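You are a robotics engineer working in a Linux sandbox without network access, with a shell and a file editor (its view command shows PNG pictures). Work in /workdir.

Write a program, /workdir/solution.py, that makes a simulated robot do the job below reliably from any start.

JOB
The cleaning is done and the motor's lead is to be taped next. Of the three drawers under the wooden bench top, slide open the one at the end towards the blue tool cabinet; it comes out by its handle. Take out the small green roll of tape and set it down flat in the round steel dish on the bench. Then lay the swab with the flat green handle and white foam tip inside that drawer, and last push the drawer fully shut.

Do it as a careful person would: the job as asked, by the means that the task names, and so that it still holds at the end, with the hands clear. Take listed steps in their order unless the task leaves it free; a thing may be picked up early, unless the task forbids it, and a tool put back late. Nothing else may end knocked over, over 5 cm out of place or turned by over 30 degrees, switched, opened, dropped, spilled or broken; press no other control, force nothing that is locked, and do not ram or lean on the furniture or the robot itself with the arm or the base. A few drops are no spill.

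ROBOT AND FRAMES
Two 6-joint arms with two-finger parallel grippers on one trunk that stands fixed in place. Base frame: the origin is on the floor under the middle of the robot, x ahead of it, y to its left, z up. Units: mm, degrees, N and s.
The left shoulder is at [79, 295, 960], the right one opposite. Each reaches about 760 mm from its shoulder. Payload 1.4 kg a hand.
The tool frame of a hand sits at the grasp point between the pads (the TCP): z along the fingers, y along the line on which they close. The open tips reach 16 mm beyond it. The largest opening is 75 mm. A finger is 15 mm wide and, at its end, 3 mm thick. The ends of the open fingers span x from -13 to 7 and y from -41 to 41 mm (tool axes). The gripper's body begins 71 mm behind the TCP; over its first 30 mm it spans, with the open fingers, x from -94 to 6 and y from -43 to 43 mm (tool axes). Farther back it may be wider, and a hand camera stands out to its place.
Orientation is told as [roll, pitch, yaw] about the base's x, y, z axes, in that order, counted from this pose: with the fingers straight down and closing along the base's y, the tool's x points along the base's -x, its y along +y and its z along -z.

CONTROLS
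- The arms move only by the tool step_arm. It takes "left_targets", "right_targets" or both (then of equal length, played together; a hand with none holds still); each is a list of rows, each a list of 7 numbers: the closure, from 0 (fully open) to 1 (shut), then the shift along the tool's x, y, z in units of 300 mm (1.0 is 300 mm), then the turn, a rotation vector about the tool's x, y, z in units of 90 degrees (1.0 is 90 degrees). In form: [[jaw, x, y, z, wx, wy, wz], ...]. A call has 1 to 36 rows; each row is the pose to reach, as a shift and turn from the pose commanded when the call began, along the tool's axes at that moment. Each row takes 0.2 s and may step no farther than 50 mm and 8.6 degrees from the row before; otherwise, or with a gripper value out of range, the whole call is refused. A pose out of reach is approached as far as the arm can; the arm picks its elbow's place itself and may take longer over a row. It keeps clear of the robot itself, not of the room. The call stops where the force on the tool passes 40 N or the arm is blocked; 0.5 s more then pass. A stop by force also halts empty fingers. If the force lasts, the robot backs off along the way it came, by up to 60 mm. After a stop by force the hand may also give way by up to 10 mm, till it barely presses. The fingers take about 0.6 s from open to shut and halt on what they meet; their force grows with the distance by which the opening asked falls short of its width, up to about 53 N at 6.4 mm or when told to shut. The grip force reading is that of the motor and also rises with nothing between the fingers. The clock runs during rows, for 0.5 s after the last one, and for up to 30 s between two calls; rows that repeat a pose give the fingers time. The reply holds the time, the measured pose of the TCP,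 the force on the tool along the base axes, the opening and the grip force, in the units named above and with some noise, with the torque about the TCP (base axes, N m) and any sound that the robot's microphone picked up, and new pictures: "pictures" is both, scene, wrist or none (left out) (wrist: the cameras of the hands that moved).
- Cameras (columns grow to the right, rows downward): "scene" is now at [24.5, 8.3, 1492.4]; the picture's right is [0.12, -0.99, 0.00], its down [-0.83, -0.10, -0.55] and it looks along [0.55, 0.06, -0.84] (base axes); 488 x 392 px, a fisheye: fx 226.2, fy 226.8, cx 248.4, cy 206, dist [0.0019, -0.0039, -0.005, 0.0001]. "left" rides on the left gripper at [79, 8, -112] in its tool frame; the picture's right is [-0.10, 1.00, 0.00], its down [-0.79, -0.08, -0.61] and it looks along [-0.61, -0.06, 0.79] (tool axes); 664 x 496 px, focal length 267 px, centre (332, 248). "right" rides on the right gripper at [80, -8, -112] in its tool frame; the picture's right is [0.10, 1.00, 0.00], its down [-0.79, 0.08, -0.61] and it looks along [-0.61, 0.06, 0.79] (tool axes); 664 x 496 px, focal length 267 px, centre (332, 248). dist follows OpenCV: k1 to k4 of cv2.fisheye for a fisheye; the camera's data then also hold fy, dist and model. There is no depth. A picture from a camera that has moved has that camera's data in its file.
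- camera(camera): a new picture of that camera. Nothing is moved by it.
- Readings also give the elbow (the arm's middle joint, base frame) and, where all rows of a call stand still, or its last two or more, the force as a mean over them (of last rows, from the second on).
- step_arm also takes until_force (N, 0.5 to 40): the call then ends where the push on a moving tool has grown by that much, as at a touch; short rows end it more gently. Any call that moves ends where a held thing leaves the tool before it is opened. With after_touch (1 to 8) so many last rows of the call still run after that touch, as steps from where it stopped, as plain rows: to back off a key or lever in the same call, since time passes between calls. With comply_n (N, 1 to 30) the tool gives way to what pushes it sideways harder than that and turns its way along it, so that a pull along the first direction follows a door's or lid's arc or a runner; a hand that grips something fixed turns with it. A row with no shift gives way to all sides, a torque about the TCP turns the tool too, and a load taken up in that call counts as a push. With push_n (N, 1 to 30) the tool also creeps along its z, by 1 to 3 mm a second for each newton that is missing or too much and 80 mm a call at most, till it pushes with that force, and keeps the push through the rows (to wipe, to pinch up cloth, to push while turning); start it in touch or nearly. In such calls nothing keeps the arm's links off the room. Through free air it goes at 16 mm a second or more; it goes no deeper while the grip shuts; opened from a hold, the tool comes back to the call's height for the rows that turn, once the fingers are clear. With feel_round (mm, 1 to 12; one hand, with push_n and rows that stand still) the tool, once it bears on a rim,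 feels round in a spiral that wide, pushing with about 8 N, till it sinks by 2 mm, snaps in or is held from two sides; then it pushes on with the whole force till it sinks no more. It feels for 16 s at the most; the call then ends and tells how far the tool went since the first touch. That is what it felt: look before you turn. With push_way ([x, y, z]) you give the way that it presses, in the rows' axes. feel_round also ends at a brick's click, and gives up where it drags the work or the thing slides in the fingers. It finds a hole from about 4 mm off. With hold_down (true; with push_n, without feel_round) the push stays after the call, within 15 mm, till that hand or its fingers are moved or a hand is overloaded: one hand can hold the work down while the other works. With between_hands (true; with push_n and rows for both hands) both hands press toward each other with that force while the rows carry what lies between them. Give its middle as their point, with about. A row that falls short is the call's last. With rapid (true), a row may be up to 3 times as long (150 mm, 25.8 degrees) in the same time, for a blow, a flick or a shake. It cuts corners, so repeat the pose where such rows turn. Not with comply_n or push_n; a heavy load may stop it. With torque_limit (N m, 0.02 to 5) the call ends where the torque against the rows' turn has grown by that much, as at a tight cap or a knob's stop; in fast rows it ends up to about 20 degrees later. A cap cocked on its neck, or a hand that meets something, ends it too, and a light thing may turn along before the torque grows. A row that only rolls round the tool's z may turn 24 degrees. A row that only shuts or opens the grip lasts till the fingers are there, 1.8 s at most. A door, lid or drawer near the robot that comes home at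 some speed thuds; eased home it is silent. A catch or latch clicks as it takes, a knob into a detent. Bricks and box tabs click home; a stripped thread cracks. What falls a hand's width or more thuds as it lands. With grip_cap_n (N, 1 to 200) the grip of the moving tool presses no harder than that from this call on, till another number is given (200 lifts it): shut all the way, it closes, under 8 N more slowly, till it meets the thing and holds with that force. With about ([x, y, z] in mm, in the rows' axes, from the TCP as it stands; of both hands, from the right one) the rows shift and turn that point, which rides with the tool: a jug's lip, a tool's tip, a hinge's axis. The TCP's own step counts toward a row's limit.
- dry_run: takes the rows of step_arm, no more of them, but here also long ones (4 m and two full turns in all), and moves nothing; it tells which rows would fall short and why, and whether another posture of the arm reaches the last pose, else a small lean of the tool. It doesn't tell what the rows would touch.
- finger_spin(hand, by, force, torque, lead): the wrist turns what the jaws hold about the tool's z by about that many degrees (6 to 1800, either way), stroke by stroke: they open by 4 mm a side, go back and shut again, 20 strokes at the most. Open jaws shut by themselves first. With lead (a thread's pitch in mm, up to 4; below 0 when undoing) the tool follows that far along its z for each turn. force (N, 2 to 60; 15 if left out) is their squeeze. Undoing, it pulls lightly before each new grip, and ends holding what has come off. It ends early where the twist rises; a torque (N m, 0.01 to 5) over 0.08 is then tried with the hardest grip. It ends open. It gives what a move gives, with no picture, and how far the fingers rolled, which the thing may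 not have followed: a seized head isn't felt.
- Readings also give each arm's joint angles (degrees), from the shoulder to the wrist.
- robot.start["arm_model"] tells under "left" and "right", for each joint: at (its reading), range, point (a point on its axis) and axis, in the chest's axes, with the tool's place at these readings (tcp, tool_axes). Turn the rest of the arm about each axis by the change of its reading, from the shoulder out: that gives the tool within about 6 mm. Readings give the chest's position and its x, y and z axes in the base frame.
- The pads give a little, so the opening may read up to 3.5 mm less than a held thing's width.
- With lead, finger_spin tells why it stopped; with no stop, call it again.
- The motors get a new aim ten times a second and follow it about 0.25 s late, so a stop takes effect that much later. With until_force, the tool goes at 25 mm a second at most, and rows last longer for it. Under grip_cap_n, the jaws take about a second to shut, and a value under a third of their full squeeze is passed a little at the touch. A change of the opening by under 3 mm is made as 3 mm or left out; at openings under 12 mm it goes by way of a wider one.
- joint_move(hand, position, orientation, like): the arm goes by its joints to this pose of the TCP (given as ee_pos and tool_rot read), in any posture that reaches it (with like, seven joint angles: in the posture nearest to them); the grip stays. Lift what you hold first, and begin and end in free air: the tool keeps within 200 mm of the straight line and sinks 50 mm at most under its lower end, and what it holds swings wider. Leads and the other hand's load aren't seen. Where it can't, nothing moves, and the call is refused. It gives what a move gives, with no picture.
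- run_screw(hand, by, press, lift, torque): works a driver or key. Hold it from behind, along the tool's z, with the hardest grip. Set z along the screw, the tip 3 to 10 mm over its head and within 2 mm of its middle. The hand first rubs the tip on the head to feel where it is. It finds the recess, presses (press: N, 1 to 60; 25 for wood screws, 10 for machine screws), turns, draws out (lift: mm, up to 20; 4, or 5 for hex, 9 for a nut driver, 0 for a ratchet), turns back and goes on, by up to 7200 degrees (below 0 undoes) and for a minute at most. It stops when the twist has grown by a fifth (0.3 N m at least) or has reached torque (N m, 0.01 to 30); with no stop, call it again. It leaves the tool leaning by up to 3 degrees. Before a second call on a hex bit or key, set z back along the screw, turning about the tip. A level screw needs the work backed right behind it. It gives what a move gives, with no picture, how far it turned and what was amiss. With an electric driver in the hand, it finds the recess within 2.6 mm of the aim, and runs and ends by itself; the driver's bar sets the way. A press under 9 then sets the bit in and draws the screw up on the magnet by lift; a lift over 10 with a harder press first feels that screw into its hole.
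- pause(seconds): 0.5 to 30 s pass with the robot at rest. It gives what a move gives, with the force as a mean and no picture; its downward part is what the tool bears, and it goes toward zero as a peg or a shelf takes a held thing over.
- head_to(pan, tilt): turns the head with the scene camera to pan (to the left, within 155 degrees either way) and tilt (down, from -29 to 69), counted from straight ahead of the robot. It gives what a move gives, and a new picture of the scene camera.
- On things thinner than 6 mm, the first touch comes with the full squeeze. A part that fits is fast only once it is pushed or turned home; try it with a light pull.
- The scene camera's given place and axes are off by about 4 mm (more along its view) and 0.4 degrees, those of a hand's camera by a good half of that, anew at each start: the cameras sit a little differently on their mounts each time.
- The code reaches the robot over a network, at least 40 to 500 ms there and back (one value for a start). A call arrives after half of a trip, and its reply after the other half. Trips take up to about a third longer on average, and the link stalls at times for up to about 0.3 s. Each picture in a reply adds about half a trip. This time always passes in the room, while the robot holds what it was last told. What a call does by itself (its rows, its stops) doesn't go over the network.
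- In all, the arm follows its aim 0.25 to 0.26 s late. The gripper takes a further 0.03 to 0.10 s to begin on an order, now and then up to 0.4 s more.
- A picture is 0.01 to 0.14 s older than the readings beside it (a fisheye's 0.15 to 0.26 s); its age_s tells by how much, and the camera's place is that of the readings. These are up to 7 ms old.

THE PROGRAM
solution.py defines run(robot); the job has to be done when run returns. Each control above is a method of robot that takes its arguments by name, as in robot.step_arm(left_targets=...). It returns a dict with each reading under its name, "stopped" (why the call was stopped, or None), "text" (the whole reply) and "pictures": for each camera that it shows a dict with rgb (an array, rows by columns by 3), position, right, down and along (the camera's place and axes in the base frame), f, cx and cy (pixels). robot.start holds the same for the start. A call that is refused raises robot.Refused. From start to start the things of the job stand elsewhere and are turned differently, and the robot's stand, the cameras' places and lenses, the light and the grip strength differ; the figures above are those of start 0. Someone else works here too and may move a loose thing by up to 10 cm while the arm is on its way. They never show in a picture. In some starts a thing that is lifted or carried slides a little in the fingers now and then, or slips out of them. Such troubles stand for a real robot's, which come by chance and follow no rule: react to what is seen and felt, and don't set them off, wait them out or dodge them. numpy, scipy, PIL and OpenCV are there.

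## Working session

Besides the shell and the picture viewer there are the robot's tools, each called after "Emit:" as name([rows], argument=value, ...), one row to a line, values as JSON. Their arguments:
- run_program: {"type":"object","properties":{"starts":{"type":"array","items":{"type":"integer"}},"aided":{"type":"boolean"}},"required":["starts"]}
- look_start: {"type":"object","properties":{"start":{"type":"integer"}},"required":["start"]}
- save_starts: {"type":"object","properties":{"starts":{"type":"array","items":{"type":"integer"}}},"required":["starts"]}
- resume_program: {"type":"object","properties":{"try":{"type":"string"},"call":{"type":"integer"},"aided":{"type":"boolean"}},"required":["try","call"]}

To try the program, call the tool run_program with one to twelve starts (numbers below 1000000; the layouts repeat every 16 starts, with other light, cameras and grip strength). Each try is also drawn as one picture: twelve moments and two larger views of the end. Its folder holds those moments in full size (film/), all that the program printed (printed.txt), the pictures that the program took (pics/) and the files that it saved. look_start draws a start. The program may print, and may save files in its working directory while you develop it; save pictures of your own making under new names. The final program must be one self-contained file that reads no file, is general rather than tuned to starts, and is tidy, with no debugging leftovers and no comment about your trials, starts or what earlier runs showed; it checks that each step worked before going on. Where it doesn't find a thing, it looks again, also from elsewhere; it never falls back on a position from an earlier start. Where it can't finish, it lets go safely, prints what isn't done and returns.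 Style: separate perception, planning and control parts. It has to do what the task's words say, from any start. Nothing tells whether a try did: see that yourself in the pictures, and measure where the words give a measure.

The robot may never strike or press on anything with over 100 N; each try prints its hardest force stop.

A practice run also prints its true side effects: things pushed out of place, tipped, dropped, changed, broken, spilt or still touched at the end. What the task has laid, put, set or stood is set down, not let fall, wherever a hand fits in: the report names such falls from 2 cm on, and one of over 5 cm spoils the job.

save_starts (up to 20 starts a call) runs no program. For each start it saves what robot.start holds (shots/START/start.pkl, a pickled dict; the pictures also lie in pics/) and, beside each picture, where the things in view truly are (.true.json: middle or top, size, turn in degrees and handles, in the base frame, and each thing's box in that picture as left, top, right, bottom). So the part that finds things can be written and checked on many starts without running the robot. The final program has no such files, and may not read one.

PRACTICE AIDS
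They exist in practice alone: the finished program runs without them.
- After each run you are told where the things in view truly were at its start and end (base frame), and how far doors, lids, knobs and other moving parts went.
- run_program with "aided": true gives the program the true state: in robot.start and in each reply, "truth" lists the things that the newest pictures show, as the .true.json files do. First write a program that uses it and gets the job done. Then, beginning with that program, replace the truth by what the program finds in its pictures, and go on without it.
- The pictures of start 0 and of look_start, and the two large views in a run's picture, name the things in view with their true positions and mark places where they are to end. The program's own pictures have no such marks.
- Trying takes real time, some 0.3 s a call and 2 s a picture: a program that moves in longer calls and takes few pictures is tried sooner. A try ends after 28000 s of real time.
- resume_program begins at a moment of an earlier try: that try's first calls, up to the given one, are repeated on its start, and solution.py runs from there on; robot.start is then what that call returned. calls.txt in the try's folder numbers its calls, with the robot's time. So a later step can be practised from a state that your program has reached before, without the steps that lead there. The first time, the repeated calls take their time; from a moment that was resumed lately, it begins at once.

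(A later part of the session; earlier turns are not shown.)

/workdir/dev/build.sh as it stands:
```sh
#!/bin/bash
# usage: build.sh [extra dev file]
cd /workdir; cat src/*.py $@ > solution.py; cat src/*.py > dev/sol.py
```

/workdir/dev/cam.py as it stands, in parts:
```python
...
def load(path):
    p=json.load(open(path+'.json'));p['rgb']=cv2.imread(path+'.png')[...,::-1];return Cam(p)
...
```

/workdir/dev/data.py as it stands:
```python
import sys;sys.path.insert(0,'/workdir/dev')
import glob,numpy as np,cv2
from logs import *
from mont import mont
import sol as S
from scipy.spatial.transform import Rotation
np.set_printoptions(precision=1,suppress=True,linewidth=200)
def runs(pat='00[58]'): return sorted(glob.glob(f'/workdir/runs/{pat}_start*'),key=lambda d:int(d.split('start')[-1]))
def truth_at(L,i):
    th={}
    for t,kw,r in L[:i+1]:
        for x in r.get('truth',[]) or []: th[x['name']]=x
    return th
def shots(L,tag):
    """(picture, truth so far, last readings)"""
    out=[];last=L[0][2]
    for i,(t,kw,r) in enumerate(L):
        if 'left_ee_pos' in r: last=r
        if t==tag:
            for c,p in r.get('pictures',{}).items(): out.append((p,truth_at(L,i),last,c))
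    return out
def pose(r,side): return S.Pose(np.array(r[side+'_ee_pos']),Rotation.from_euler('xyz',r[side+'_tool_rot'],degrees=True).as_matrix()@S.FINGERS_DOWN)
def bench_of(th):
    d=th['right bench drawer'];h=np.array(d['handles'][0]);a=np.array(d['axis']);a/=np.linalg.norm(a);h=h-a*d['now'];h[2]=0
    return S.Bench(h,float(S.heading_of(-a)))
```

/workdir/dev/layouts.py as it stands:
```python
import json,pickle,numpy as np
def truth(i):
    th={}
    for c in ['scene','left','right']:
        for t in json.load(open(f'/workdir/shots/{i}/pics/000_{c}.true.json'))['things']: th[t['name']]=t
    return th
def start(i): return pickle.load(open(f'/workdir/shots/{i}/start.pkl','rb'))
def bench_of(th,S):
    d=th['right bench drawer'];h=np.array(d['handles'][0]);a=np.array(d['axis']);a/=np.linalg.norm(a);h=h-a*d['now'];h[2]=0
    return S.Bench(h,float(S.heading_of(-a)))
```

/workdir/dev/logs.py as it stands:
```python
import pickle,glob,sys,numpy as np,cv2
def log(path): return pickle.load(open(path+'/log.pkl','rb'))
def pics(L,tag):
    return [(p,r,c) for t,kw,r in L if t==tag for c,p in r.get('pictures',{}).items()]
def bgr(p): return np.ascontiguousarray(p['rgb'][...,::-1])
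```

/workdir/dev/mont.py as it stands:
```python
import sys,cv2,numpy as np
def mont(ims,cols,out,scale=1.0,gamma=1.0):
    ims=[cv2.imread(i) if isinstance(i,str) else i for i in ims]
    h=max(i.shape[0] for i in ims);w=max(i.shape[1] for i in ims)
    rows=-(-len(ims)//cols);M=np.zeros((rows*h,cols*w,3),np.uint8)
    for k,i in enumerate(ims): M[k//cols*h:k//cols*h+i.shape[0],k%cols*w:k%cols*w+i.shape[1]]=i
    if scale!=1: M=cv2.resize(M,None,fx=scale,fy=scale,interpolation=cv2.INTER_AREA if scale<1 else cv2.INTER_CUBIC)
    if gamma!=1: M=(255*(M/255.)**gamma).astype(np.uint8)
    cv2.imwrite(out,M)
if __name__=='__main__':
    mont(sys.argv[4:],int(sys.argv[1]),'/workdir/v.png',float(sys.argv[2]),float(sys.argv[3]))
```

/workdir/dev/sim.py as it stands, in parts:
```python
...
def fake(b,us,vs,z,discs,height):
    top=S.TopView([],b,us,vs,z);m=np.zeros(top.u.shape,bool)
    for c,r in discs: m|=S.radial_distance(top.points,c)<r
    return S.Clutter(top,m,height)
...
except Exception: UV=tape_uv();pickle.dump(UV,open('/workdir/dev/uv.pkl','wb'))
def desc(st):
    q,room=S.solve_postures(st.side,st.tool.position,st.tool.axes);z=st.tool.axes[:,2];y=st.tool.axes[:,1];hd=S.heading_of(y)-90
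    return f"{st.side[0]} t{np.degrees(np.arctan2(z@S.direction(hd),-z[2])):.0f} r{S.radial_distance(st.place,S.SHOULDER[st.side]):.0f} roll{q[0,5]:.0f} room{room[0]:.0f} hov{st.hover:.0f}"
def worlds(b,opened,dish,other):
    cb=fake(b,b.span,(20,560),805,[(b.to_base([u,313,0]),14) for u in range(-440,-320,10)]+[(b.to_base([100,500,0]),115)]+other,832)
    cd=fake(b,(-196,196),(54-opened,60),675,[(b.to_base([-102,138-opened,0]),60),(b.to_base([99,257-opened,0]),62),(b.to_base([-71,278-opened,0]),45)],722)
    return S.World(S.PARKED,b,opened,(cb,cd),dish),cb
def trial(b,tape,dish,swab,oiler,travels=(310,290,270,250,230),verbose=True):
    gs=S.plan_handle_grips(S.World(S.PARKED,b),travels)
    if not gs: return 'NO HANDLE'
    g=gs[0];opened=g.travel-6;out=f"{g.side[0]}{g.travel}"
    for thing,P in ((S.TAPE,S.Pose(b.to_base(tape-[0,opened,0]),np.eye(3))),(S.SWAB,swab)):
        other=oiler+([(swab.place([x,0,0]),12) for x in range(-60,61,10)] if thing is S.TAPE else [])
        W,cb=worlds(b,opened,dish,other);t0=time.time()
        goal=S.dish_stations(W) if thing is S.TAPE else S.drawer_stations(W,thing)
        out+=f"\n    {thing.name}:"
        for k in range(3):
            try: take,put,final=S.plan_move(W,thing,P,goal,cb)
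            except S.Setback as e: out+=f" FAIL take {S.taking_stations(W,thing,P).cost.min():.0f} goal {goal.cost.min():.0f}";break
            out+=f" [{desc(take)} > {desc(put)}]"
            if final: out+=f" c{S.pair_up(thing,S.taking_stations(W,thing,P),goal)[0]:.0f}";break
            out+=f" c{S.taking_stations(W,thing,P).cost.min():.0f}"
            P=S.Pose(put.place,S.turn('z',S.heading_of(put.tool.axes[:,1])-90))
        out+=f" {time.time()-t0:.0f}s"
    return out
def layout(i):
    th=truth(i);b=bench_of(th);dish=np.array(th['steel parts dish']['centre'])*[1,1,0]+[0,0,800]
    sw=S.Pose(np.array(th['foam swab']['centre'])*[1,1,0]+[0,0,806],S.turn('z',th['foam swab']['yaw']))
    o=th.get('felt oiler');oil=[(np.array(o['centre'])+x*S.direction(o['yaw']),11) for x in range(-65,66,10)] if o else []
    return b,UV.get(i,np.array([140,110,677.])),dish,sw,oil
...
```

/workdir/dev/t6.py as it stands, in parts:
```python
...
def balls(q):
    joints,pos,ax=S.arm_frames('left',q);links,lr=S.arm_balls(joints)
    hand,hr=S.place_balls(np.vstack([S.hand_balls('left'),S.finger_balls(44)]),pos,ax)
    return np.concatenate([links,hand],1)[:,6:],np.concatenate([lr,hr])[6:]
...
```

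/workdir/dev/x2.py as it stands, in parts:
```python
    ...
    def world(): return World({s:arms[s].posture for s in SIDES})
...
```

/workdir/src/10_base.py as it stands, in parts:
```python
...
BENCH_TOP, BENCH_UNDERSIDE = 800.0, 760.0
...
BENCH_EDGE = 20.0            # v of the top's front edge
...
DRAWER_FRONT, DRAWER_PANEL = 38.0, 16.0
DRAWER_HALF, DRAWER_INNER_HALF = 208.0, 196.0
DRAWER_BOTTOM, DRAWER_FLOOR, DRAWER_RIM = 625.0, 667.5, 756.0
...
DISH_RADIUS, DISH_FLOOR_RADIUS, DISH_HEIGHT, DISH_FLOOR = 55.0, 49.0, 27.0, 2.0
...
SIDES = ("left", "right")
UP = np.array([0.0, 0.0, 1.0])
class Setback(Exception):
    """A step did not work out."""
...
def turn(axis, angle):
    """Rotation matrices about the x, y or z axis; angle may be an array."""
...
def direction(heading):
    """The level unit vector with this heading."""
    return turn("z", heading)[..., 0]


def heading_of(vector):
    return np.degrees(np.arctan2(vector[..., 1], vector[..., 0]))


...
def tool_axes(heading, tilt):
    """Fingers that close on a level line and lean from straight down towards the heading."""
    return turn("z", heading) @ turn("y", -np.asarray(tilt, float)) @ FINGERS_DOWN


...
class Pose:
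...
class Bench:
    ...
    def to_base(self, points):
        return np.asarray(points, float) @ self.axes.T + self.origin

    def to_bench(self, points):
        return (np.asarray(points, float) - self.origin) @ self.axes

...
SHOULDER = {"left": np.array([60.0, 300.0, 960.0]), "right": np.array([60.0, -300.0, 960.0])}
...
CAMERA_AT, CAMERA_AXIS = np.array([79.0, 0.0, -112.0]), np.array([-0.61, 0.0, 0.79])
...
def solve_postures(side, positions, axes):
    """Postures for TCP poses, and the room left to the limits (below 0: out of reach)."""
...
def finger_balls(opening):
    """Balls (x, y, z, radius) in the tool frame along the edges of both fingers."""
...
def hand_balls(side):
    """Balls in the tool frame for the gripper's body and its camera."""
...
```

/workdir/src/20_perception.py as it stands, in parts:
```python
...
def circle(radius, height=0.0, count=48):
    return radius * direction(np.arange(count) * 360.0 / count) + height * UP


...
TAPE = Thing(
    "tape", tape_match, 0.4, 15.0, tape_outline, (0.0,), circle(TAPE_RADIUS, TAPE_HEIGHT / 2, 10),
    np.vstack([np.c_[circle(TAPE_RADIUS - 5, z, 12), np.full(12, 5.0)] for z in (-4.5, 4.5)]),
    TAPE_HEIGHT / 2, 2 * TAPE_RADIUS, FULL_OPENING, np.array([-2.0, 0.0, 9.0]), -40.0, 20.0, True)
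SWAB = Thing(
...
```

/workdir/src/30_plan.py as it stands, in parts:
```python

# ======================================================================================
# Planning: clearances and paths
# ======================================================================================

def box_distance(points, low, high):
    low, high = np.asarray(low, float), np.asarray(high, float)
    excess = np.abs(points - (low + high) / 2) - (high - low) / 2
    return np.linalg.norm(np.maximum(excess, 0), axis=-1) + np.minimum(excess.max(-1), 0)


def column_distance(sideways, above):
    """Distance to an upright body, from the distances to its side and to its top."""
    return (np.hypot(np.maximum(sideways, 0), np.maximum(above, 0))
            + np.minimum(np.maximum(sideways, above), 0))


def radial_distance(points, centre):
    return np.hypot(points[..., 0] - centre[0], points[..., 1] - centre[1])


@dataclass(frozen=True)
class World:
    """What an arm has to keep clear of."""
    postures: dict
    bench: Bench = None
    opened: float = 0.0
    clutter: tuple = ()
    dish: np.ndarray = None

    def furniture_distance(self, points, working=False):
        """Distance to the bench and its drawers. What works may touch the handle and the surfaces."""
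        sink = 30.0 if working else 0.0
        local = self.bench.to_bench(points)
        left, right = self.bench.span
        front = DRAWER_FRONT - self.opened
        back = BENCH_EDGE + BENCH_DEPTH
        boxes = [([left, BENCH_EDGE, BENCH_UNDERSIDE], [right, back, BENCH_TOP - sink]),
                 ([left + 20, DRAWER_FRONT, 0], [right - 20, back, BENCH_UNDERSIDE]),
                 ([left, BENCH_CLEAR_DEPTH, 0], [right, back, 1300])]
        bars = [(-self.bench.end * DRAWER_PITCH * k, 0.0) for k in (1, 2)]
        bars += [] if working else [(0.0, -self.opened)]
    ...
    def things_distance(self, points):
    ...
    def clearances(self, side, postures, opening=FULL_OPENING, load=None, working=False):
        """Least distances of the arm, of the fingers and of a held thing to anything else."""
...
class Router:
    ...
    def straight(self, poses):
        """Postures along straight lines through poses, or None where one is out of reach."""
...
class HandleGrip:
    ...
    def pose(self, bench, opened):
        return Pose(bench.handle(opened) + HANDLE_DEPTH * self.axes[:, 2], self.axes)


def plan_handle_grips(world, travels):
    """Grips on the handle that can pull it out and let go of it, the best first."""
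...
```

View /workdir/v.png

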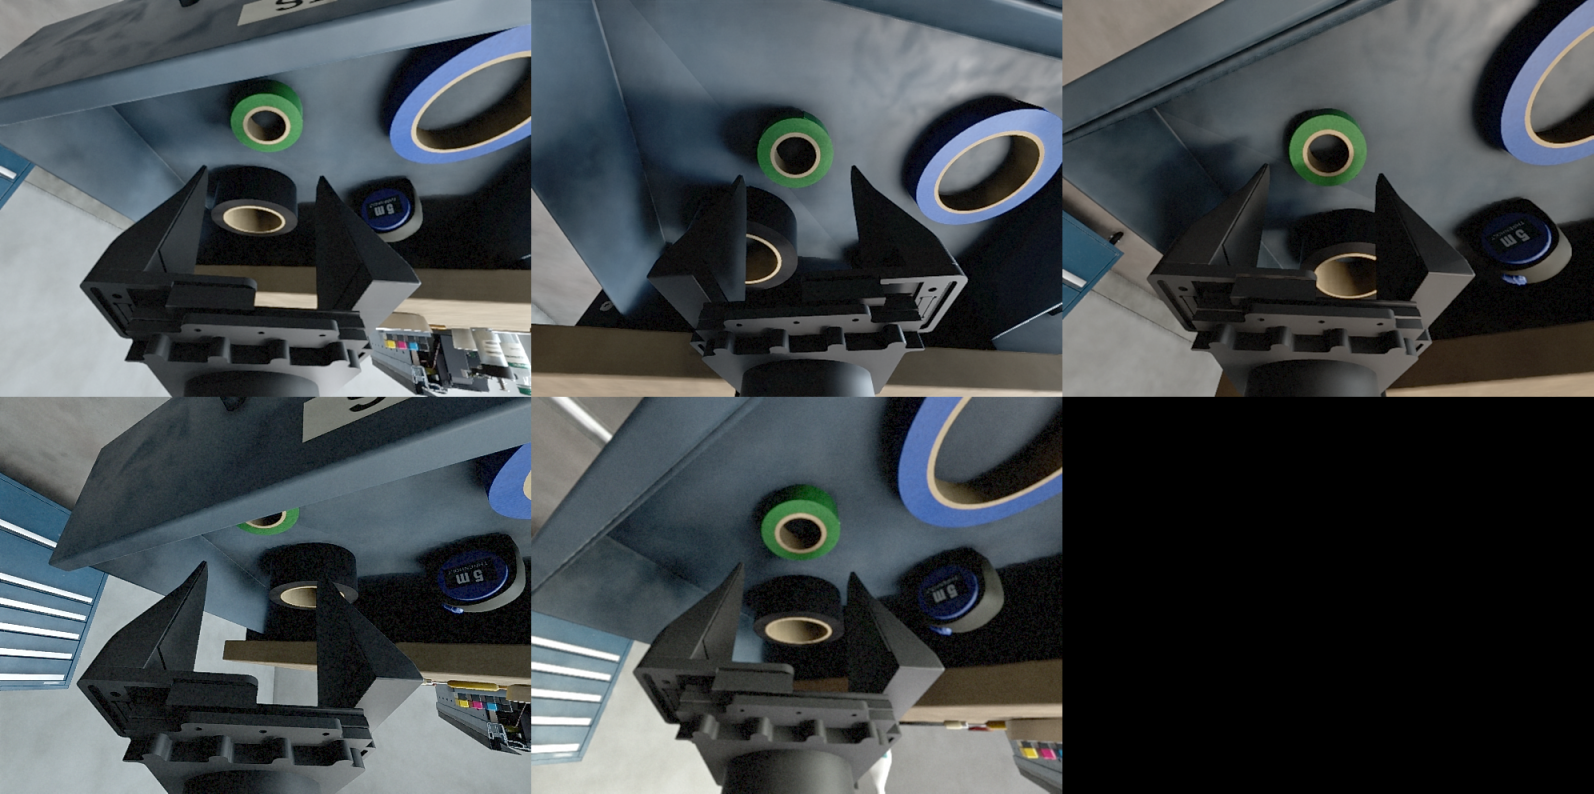

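```bash
cd /workdir/dev; cat > t8.py <<'E'
from data import *
for d in runs():
    n=int(d.split('start')[-1]);L=log(d);z=truth_at(L,len(L));b=bench_of(z);o=z['right bench drawer']['now']
    out=[]
    for k in ('masking tape','duct tape','tape measure'):
        if k in z: out.append(f"{k} {b.to_bench(z[k]['centre'])+[0,o,0]}")
    print(n%16,out)
    if n==23:
        for k,v in z.items():
            if 'size' in v: print('   ',k,b.to_bench(v['centre']),v['size'],v.get('foot_top_z'))
E
python3 t8.py
```

```text
0 ['masking tape [-101.1  137.9  680. ]', 'duct tape [ 98.3 258.1 692. ]', 'tape measure [-71.4 277.9 701. ]']
1 ['masking tape [-101.1  137.9  680. ]', 'duct tape [ 99.7 258.1 692. ]', 'tape measure [-70.  277.9 701. ]']
2 ['masking tape [-101.1  137.9  680. ]', 'duct tape [ 99.  257.4 692. ]', 'tape measure [-70.7 277.2 701. ]']
3 ['masking tape [-101.1  137.9  680. ]', 'duct tape [ 99.  258.8 692. ]', 'tape measure [-71.4 277.9 701. ]']
4 ['masking tape [-101.8  138.6  680. ]', 'duct tape [ 98.3 258.1 692. ]', 'tape measure [-71.4 277.9 701. ]']
5 []
6 ['masking tape [-101.  138.  680.]', 'duct tape [ 99. 258. 692.]', 'tape measure [-71. 278. 701.]']
7 ['masking tape [-101.1  137.9  680. ]', 'duct tape [ 99.7 258.1 692. ]', 'tape measure [-70.7 277.2 701. ]']
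    steel parts dish [-212.8  220.2  813. ] [112.0, 109.0, 27.0] [800.0, 827.0]
    foam swab [-340.8  178.5  806. ] [125.0, 20.0, 14.0] [798.0, 815.0]
    felt oiler [-104.7  305.8  807. ] [140.0, 14.0, 14.0] [800.0, 814.0]Traceback (most recent call last):
  File "/workdir/dev/t8.py", line 10, in <module>
    if 'size' in v: print('   ',k,b.to_bench(v['centre']),v['size'],v.get('foot_top_z'))
                                             ~^^^^^^^^^^
KeyError: 'centre'
```

```bash
cd /workdir/dev; cat > t8.py <<'E'
from data import *
for d in runs():
    n=int(d.split('start')[-1])
    if n==23:
        L=log(d);z=truth_at(L,len(L));b=bench_of(z);o=z['right bench drawer']['now']
        for k,v in z.items():
            if 'centre' in v: print('   ',k,b.to_bench(v['centre']),v.get('size'),v.get('foot_top_z'))
            else: print(k,v)
E
python3 t8.py
```

```text
    right bench drawer [   0.7 -110.7  691. ] None None
    steel parts dish [-212.8  220.2  813. ] [112.0, 109.0, 27.0] [800.0, 827.0]
    foam swab [-340.8  178.5  806. ] [125.0, 20.0, 14.0] [798.0, 815.0]
    middle bench drawer [-420.7  187.7  691. ] None None
    left bench drawer [-841.5  187.   691. ] None None
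    felt oiler [-104.7  305.8  807. ] [140.0, 14.0, 14.0] [800.0, 814.0]
right bench drawer inside {'name': 'right bench drawer inside', 'top': [631.0, -6.0, 667.0], 'size': [390.0, 300.0], 'yaw': -45.0}
    insulating tape [ 103.9 -180.   677. ] [62.0, 62.0, 19.0] [668.0, 687.0]
    duct tape [ 99.7 -40.  692. ] [115.0, 115.0, 48.0] [668.0, 716.0]
    masking tape [-101.1 -160.2  680. ] [112.0, 112.0, 25.0] [668.0, 693.0]
    tape measure [-70.7 -20.9 701. ] [72.0, 32.0, 67.0] [668.0, 735.0]
    star screwdriver [-384.7  312.8  813. ] [27.0, 27.0, 168.0] [800.0, 827.0]
    dusting brush [-229.8  522.9  804. ] [173.0, 26.0, 9.0] [800.0, 809.0]
    motor lead plug [-526.1  376.5  806. ] [12.0, 12.0, 18.0] [800.0, 812.0]
    motor pulley [-400.9  517.2  920. ] None None
    carriage motor [-391.   532.8  859. ] [88.0, 85.0, 118.0] [800.0, 917.0]
    tension spring [-376.9  570.9  912. ] [56.0, 10.0, 9.0] [908.0, 917.0]
    motor lead [-504.9  495.3  803. ] None None
    new magenta ink cartridge [-220.6  628.2  836. ] [44.0, 20.0, 64.0] [804.0, 868.0]
    new cyan ink cartridge [-251.   627.5  836. ] [44.0, 20.0, 64.0] [804.0, 868.0]
    new yellow ink cartridge [-189.5  628.2  836. ] [44.0, 20.0, 64.0] [804.0, 868.0]
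    sponge [-700.7  363.   816. ] None None
```

```bash
cd /workdir; python3 - <<'E'
s=open('src/30_plan.py').read()
i=s.index('''

# ======================================================================================
# Planning: taking things''')
new='''
# ======================================================================================
# Planning: taking things and setting them down
# ======================================================================================
# The tool comes straight down on a place, with its fingers closing on a level line. A
# thing keeps its angle to the tool, so it is set down at about the tilt it was taken at.

TILTS = np.arange(-30.0, 66.0, 5.0)
HEADINGS = np.arange(0.0, 360.0, 15.0)
STRAIGHT_RISE, HOVERS = 35.0, (70.0, 90.0, 110.0, 130.0)
RELEASE_GAP = 7.0      # by which the fingers part to let go
REST_COST = 12.0


@dataclass(frozen=True)
class Station:
    """Where an arm takes a thing or sets it down, and the shift to where it looks from before."""
    side: str
    tool: Pose
    tilt: float
    place: np.ndarray
    hover: np.ndarray
    is_goal: bool


class Stations:
    """The cost of working at each of some places and headings, by arm, place and tilt."""

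    def __init__(self, world, thing, places, headings, costs=0.0, margin=None, landmark=None):
        """With a margin, which is wanted round the thing, they are its goal; else it is taken there."""
        self.world, self.thing, self.margin = world, thing, margin
        self.is_goal = margin is not None
        self.marks = landmark if self.is_goal else thing.marks
        self.opening = thing.width + RELEASE_GAP if self.is_goal else thing.opening
        self.places = np.broadcast_to(places, (len(headings), 3))
        self.headings = headings
        self.axes = tool_axes(headings[:, None], TILTS)
        self.positions = self.places[:, None] - self.axes @ thing.gripped_at
        surface = self.places[:, 2:] - thing.rest
        self.positions[..., 2] += np.maximum(surface + 1.0 - self.lowest(finger_balls(self.opening)), 0)
        shortfall = np.maximum(surface + 2.0 - self.lowest(hand_balls("left")), 0)
        self.positions[..., 2] += shortfall
        self.cost, self.hover = map(np.array, zip(*(self.rate(side) for side in SIDES)))
        self.cost += np.reshape(costs, (-1, 1)) + 0.06 * shortfall**2
        self.cost[:, (TILTS < thing.least_tilt) | (shortfall > (30.0 if self.is_goal else 2.0))] = np.inf

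    def lowest(self, balls):
        return (self.axes[..., 2, :] @ balls[:, :3].T - balls[:, 3]).min(-1) + self.positions[..., 2]

    def rise(self, indices, height):
        """Shifts from tool poses to above them; on the bench top the hand also draws back."""
        on_top = self.places[indices // len(TILTS), 2:] > BENCH_TOP
        ahead = self.axes.reshape(-1, 3, 3)[indices, :, 2] * [1, 1, 0]
        return height * UP - 0.7 * max(height - STRAIGHT_RISE, 0) * on_top * ahead

    def rate(self, side):
        positions, axes = self.positions.reshape(-1, 3), self.axes.reshape(-1, 3, 3)
        postures, room = solve_postures(side, positions, axes)
        cost = (0.5 * np.maximum(18 - room, 0) + 0.06 * np.abs(np.tile(TILTS, len(self.places)))
                + 0.015 * np.abs(postures[:, 4:]).sum(1))
        hover = np.zeros(len(cost))
        live = np.flatnonzero(room > 3.0)
        for height in (0.0, STRAIGHT_RISE, *HOVERS):
            if not len(live):
                break
            rise = self.rise(live, height)
            postures, room = solve_postures(side, positions[live] + rise, axes[live])
            working = height <= STRAIGHT_RISE
            arm, fingers, _ = self.world.clearances(side, postures, self.opening, working=working)
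            held = self.held_clearance(live, rise, working)
            clear = (room > 1.0) & (arm > 1.0) & (fingers > -3.0) & (held > -3.0)
            if working:
                cost[live] += 0.5 * (np.maximum(24 - arm, 0) + np.maximum((self.margin or 0.0) - held, 0)
                                     + 1.5 * np.maximum(10 - fingers, 0))
            if height == STRAIGHT_RISE and not self.is_goal:
                cost[live] += 25.0 * np.maximum(0.9 - self.share_seen(live, rise), 0)
            ready = clear & (not working) & (np.min([arm, fingers, held], 0) > 22.0)
            ready[ready] = self.share_seen(live[ready], rise[ready]) >= (0.5 if self.is_goal else 0.8)
            hover[live[ready]] = height
            live = live[clear & ~ready]
        shape = self.positions.shape[:2]
        return np.where(hover > 0, cost + 0.02 * hover, np.inf).reshape(shape), hover.reshape(shape)

    def spread(self, points, indices):
        """Points of the thing at the places of these tool poses."""
        place = indices // len(TILTS)
        return self.places[place, None] + points @ np.swapaxes(turn("z", self.headings[place]), 1, 2)

    def held_clearance(self, indices, rise, working):
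        if not self.is_goal:
            return np.full(len(indices), np.inf)
        points = self.spread(self.thing.balls[:, :3], indices) + rise[:, None]
        distance = np.minimum(self.world.furniture_distance(points, working),
                              self.world.things_distance(points))
        return (distance - self.thing.balls[:, 3]).min(1)

    def share_seen(self, indices, rise):
        """How much of the marks the hand's camera sees past the furniture and the hand's load."""
        if self.marks is None or not len(indices):
            return np.ones(len(indices))
        axes = self.axes.reshape(-1, 3, 3)[indices]
        camera = (self.positions.reshape(-1, 3)[indices] + rise + axes @ CAMERA_AT)[:, None]
        sight = self.spread(self.marks, indices) - camera
        local = sight @ axes
        angle = np.degrees(np.arctan2(-local[..., 0], local[..., 2]))
        seen = (angle > -2.0) & (angle < (21.0 if self.is_goal else 50.0))
        at_rim = np.clip((DRAWER_RIM - camera[..., 2]) / np.minimum(sight[..., 2], -1.0), 0, 1)
        u, v, z = np.moveaxis(self.world.bench.to_bench(camera + at_rim[..., None] * sight), -1, 0)
        past_walls = ((np.abs(u) < DRAWER_INNER_HALF) & (v < BENCH_EDGE)
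                      & (v > DRAWER_FRONT + DRAWER_PANEL - self.world.opened))
        return (seen & (past_walls | (z > BENCH_TOP))).mean(1)

    def cheapest(self, surcharge):
        """The least cost with a surcharge by arm, place and tilt, and the station that has it."""
        total = self.cost + surcharge
        side, place, tilt = np.unravel_index(total.argmin(), total.shape)
        hover = self.rise(np.array([place * len(TILTS) + tilt]), self.hover[side, place, tilt])[0]
        tool = Pose(self.positions[place, tilt], self.axes[place, tilt])
        return total.min(), Station(SIDES[side], tool, TILTS[tilt], self.places[place], hover, self.is_goal)


def taking_stations(world, thing, pose):
    """A long thing may be gripped a little askew: the pads turn it straight."""
    if thing.is_round:
        return Stations(world, thing, pose.position, HEADINGS)
    askew = np.tile([-24.0, -12.0, 0.0, 12.0, 24.0], 2)
    headings = heading_of(pose.axes[:, 0]) + askew + np.repeat([0.0, 180.0], 5)
    return Stations(world, thing, pose.position, headings, 0.02 * askew**2)


def dish_stations(world):
    """In the middle of the dish if it can be, else nearer to the robot."""
    nearer, headings = np.array(list(product((0.0, 5.0, 10.0), HEADINGS))).T
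    shoulder = min(SHOULDER.values(), key=lambda base: radial_distance(base, world.dish))
    places = (world.dish + np.outer(nearer, direction(heading_of(shoulder - world.dish)))
              + (DISH_FLOOR + TAPE.rest) * UP)
    rim = circle(DISH_RADIUS, DISH_HEIGHT - DISH_FLOOR - TAPE.rest, 16)
    return Stations(world, TAPE, places, headings, 0.3 * nearer, margin=5.0, landmark=rim)


def drawer_floor(world, thing, step):
    """A grid of places for a thing on the part of the drawer's floor that is pulled out."""
    front = DRAWER_FRONT + DRAWER_PANEL - world.opened
    grid = product(np.arange(-160.0, 161.0, step), np.arange(front + 48, -30.0, step))
    return world.bench.to_base(np.reshape([(u, v, DRAWER_FLOOR + thing.rest) for u, v in grid], (-1, 3)))


def free_space(world, thing, places, headings):
    points = places[:, None] + thing.balls[:, :3] @ np.swapaxes(turn("z", headings), 1, 2)
    distance = np.minimum(world.furniture_distance(points - 12 * UP * 0, True), world.things_distance(points))
    return (distance - thing.balls[:, 3]).min(1)


def drawer_stations(world, thing):
    """On the freest parts of the drawer's floor."""
    grid = drawer_floor(world, thing, 15.0)
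    places = np.repeat(grid, len(HEADINGS) // 2, 0)
    headings = np.tile(HEADINGS[HEADINGS < 180], len(grid)) + world.bench.heading
    free = np.minimum(free_space(world, thing, places, headings), 36.0)
    best = np.argsort(-free - np.random.default_rng(0).uniform(0, 12, len(free)))[:120]
    return Stations(world, thing, np.tile(places[best], (2, 1)),
                    np.concatenate([headings[best], headings[best] + 180]), margin=36.0)


def resting_places(world, thing):
    """Free places on the bench top near each arm and near both; for the tape also in the drawer."""
    left, right = world.bench.span
    grid = product(np.arange(left + 75, right - 74, 45.0), np.arange(BENCH_EDGE + 55, 340.0, 45.0))
    surfaces = [(world.bench.to_base([(u, v, BENCH_TOP + thing.rest) for u, v in grid]), 7, 25.0)]
    surfaces += [(drawer_floor(world, thing, 12.0), 2, 9.0)] if thing.is_round else []
    chosen = []
    for places, count, margin in surfaces:
        free = np.min([free_space(world, thing, places, np.full(len(places), heading))
                       for heading in (0.0, 45.0, 90.0, 135.0)], 0)
        places = places[free > margin]
        reaches = [radial_distance(places, base) for base in SHOULDER.values()]
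        for miss in (*(np.abs(reach - 450.0) for reach in reaches), np.maximum(*reaches)):
            chosen += list(places[np.argsort(miss)[:count]])
    return np.unique(np.reshape(chosen, (-1, 3)), axis=0)


class Itinerary:
    """How a thing gets to its goal: with one grip if that does well, else by way of rests,
    where another grip or the other arm takes over."""

    def __init__(self, world, thing):
        self.world, self.thing = world, thing
        goal = dish_stations(world) if thing is TAPE else drawer_stations(world, thing)
        self.ends = [(goal, np.zeros((len(goal.places), 1)))]

    def slant_costs(self, taken_at):
        """By the tool's tilt at taking and at setting down."""
        slant = np.abs(np.subtract.outer(taken_at, TILTS)) / self.thing.most_slant
        return np.where(slant <= 1.0, 14.0 * slant**2, np.inf)

    def costs_in_hand(self):
        """The cost still to come, by the arm that holds the thing and the tilt it was taken at."""
        setting = np.min([(stations.cost + onward).min(1) for stations, onward in self.ends], 0)
        return (self.slant_costs(TILTS) + setting[:, None, :]).min(2)

    def add_rests(self):
        places, count = resting_places(self.world, self.thing), len(HEADINGS)
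        if len(self.ends) > 1 or not len(places):
            return
        rests = Stations(self.world, self.thing, np.repeat(places, count, 0), np.tile(HEADINGS, len(places)))
        alike = count if self.thing.is_round else 2
        for _ in range(2):
            taking = (rests.cost + self.costs_in_hand()[:, None]).min((0, 2)).reshape(len(places), alike, -1)
            onward = np.broadcast_to(taking.min(1, keepdims=True), taking.shape)
            self.ends[1:] = [(rests, REST_COST + onward.reshape(-1, 1))]

    def settle(self, choose):
        cost, station = choose()
        if cost > REST_COST + 22.0:
            self.add_rests()
            cost, station = choose()
        if not np.isfinite(cost):
            raise Setback(f"no arm can bring the {self.thing.name} to its place")
        return station

    def taking(self, pose):
        """The station at which to take the thing where it lies."""
        takes = taking_stations(self.world, self.thing, pose)
        return self.settle(lambda: takes.cheapest(self.costs_in_hand()[:, None]))

    def setting(self, side, taken_at):
        """The station at which to set the thing down."""
        surcharge = np.where(np.array(SIDES) == side, 0, np.inf)[:, None, None] + self.slant_costs(taken_at)
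        return self.settle(lambda: min((stations.cheapest(surcharge + onward) for stations, onward in self.ends),
                                       key=lambda choice: choice[0]))
'''
open('src/30_plan.py','w').write(s[:i]+new)
s=open('src/20_perception.py').read()
s=s.replace("np.array([-2.0, 0.0, 9.0]), -40.0, 20.0, True)","np.array([-2.0, 0.0, 9.0]), -30.0, 30.0, True)")
open('src/20_perception.py','w').write(s)
E
grep -n "sink" src/30_plan.py
```

```text
33:        sink = 30.0 if working else 0.0
38:        boxes = [([left, BENCH_EDGE, BENCH_UNDERSIDE], [right, back, BENCH_TOP - sink]),
50:                      ([-outer, front, low], [outer, DRAWER_FRONT, DRAWER_FLOOR - sink])]
```

```bash
cd /workdir; sed -i 's/sink = 30.0 if working/sink = 39.0 if working/; s/points - 12 \* UP \* 0, True/points, True/' src/30_plan.py; dev/build.sh; cd dev; python3 - <<'E'
s=open('sim.py').read()
i=s.index('def desc');j=s.index('def layout')
s=s[:i]+'''def desc(st):
    q,room=S.solve_postures(st.side,st.tool.position,st.tool.axes)
    return f"{st.side[0]} t{st.tilt:.0f} r{S.radial_distance(st.place,S.SHOULDER[st.side]):.0f} z{st.tool.position[2]:.0f} roll{q[0,5]:.0f} room{room[0]:.0f} hov{st.hover[2]:.0f}"
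def worlds(b,opened,dish,other):
    cb=fake(b,b.span,(20,560),805,[(b.to_base([u,313,0]),14) for u in range(-440,-320,10)]+[(b.to_base([100,500,0]),115)]+other,832)
    cd=fake(b,(-196,196),(54-opened,60),675,[(b.to_base([-102,138-opened,0]),60)],696)
    ce=fake(b,(-196,196),(54-opened,60),675,[(b.to_base([99,257-opened,0]),62),(b.to_base([-71,278-opened,0]),45)],730)
    return S.World(S.PARKED,b,opened,(cb,cd,ce),dish)
def trial(b,tape,dish,swab,oiler,travels=(310,290,270,250,230),verbose=True):
    gs=S.plan_handle_grips(S.World(S.PARKED,b),travels)
    if not gs: return 'NO HANDLE'
    g=gs[0];opened=g.travel-6;out=f"{g.side[0]}{g.travel}"
    for thing,P in ((S.TAPE,S.Pose(b.to_base(tape-[0,opened,0]),np.eye(3))),(S.SWAB,swab)):
        other=oiler+([(swab.place([x,0,0]),12) for x in range(-60,61,10)] if thing is S.TAPE else [])
        W=worlds(b,opened,dish,other);t0=time.time()
        I=S.Itinerary(W,thing)
        out+=f"\\n    {thing.name}:"
        for k in range(4):
            try: take=I.taking(P);put=I.setting(take.side,take.tilt)
            except S.Setback as e: out+=f" FAIL take {S.taking_stations(W,thing,P).cost.min():.0f} goal {I.ends[0][0].cost.min():.0f}";break
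            T=S.taking_stations(W,thing,P)
            out+=f" [{desc(take)} > {desc(put)}] c{T.cheapest(I.costs_in_hand()[:,None])[0]:.0f}"
            if put.is_goal: break
            P=S.Pose(put.place,S.turn('z',S.heading_of(put.tool.axes[:,1])-90))
        out+=f" (g{I.ends[0][0].cost.min():.0f}) {time.time()-t0:.0f}s"
    return out
'''+s[j:]
open('sim.py','w').write(s)
E
export OMP_NUM_THREADS=1 OPENBLAS_NUM_THREADS=1; (python3 sim.py 0 1 2 3 4 5 6 7 > a.txt 2>&1 &  python3 sim.py 8 9 10 11 12 13 14 15 > b.txt 2>&1; wait); cat a.txt b.txt
```

```text
0 r310
    tape: [l t30 r582 z684 roll9 room39 hov70 > l t40 r633 z818 roll4 room26 hov70] c14 (g9) 2s
    swab: [l t30 r405 z817 roll53 room122 hov70 > l t30 r593 z684 roll9 room27 hov70] c8 (g3) 6s
1 l310
    tape: [l t20 r268 z685 roll-76 room69 hov70 > l t50 r689 z817 roll-4 room9 hov70] c40 (g22) 14s
    swab: [l t5 r468 z817 roll-39 room41 hov70 > l t5 r289 z684 roll1 room97 hov70] c4 (g1) 6s
2 l290
    tape: [l t35 r416 z684 roll97 room39 hov70 > l t50 r688 z817 roll1 room11 hov70] c27 (g11) 2s
    swab: [r t15 r520 z817 roll-26 room25 hov70 > r t15 r519 z685 roll31 room36 hov70] c6 (g2) 12s
3 r310
    tape: [l t40 r651 z684 roll-1 room9 hov70 > l t35 r599 z819 roll-5 room39 hov70] c25 (g7) 2s
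    swab: [l t35 r376 z817 roll61 room109 hov70 > l t35 r621 z684 roll15 room17 hov70] c15 (g2) 10s
4 r310
    tape: [l t35 r604 z684 roll-5 room38 hov70 > l t55 r698 z821 roll-0 room17 hov70] c40 (g28) 8s
    swab: [l t50 r654 z815 roll-25 room22 hov70 > l t45 r623 z683 roll35 room22 hov70] c27 (g3) 5s
5 l310
    tape: [r t25 r464 z685 roll-103 room26 hov130 > r t40 r628 z818 roll-0 room31 hov70] c40 (g9) 12s
    swab: [r t5 r423 z817 roll-32 room69 hov70 > r t5 r494 z684 roll16 room20 hov70] c6 (g1) 9s
6 l310
    tape: [l t0 r480 z686 roll-65 room38 hov90 > l t5 r358 z820 roll6 room87 hov110] c6 (g3) 3s
    swab: [l t5 r316 z817 roll25 room97 hov70 > l t5 r476 z684 roll40 room42 hov70] c4 (g2) 6s
7 r310
    tape: [r t-25 r588 z686 roll-112 room4 hov90 > r t-15 r537 z686 roll-102 room25 hov110] c88 [l t35 r622 z684 roll21 room12 hov110 > l t40 r635 z818 roll-9 room22 hov70] c22 (g11) 14s
    swab: [l t45 r527 z816 roll-42 room104 hov70 > l t50 r671 z682 roll22 room5 hov70] c55 (g10) 9s
8 l270
    tape: [r t0 r404 z686 roll53 room106 hov70 > r t-5 r514 z819 roll-101 room28 hov70] c66 [r t50 r514 z815 roll-28 room113 hov70 > r t60 r722 z833 roll-4 room7 hov70] c48 (g41) 16s
    swab: [r t0 r469 z817 roll-78 room48 hov70 > r t0 r455 z684 roll-4 room36 hov70] c4 (g1) 14s
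9 r310
    tape: [r t30 r540 z684 roll37 room63 hov70 > r t50 r670 z815 roll-4 room28 hov70] c53 [l t45 r542 z816 roll-3 room136 hov70 > l t50 r678 z817 roll15 room11 hov70] c26 (g21) 12s
    swab: [l t5 r469 z817 roll18 room36 hov70 > l t5 r463 z817 roll-55 room50 hov70] c40 [r t45 r668 z816 roll2 room12 hov70 > r t40 r574 z684 roll30 room66 hov70] c24 (g3) 19s
10 r310
    tape: [l t45 r665 z683 roll-5 room11 hov70 > l t50 r682 z817 roll13 room9 hov70] c32 (g22) 0s
    swab: [l t40 r558 z816 roll66 room22 hov70 > l t35 r610 z684 roll24 room20 hov70] c17 (g3) 3s
11 l290
    tape: [r t-10 r415 z686 roll32 room49 hov110 > r t-5 r443 z819 roll44 room36 hov70] c41 [r t45 r443 z816 roll4 room91 hov70 > r t45 r648 z818 roll-1 room31 hov70] c15 (g10) 13s
    swab: [r t40 r634 z816 roll-18 room17 hov70 > r t35 r534 z684 roll29 room92 hov70] c17 (g2) 7s
12 l290
    tape: [r t20 r503 z685 roll-96 room28 hov70 > r t40 r640 z818 roll-1 room19 hov70] c23 (g9) 2s
    swab: [r t30 r505 z817 roll-19 room104 hov70 > r t30 r586 z684 roll35 room19 hov70] c10 (g1) 8s
13 l310
    tape: [r t25 r464 z685 roll-103 room26 hov130 > r t30 r595 z819 roll2 room21 hov70] c34 (g6) 10s
    swab: [r t5 r431 z817 roll-51 room66 hov70 > r t5 r494 z684 roll16 room20 hov70] c7 (g1) 12s
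14 l290
    tape: [r t25 r454 z685 roll-84 room63 hov70 > r t45 r671 z818 roll-2 room9 hov70] c37 (g15) 5s
    swab: [r t10 r509 z817 roll-26 room17 hov70 > r t10 r504 z685 roll2 room32 hov70] c5 (g2) 6s
15 l310
    tape: [l t-30 r301 z686 roll-59 room114 hov110 > l t-30 r567 z818 roll107 room18 hov70] c78 [r t50 r419 z815 roll23 room78 hov70 > r t60 r714 z833 roll0 room16 hov70] c48 (g41) 10s
    swab: [r t20 r531 z817 roll-36 room30 hov70 > r t20 r477 z685 roll41 room92 hov70] c7 (g2) 10s
```

```bash
cd /workdir; grep -h -o "would meet[^']*\|out of reach[^']*\|would fall short[^']*" runs/*/dbg.txt | cut -c1-220 | sed 's/[0-9]\+/N/g' | sort | uniq -c | sort -rn | head; grep -h "robot's body" runs/008*/dbg.txt | head -3 | cut -c1-600; sed -n 1,30p runs/008_start16/dbg.txt | cut -c1-250
```

```text
      6 out of reach, approached as far as the arm can: row N (row N: the arm would meet the robot
      5 out of reach, approached as far as the arm can: row N (row N: the arm can
      1 out of reach, approached as far as the arm can: row N (row N: joint N at its end (N is at the shoulder); short by N.N mm and N.N degrees)
#22 t=48.6 l n=3 p=[247.9, 322.1, 708.8] F=[2.2, -2.7, -3.2] o=44.4 g=0.1   ["left hand out of reach, approached as far as the arm can: row 3 (row 3: the arm would meet the robot's body; short by 10.0 mm and 0.0 degrees)"]
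#23 t=49.8 l n=17 p=[248.0, 322.1, 708.8] F=[0.9, -2.2, -4.6] o=44.4 g=0.0   ["left hand out of reach, approached as far as the arm can: row 1 (row 1: the arm would meet the robot's body; short by 13.0 mm and 2.0 degrees)"]
#15 t=36.6 l n=3 p=[254.6, 311.2, 709.0] F=[0.2, -1.4, -2.6] o=44.0 g=0.0   ["left hand out of reach, approached as far as the arm can: row 2 (row 2: the arm would meet the robot's body; short by 9.0 mm and 0.0 degrees)"]sed: can't read runs/008_start16/dbg.txt: No such file or directory
```

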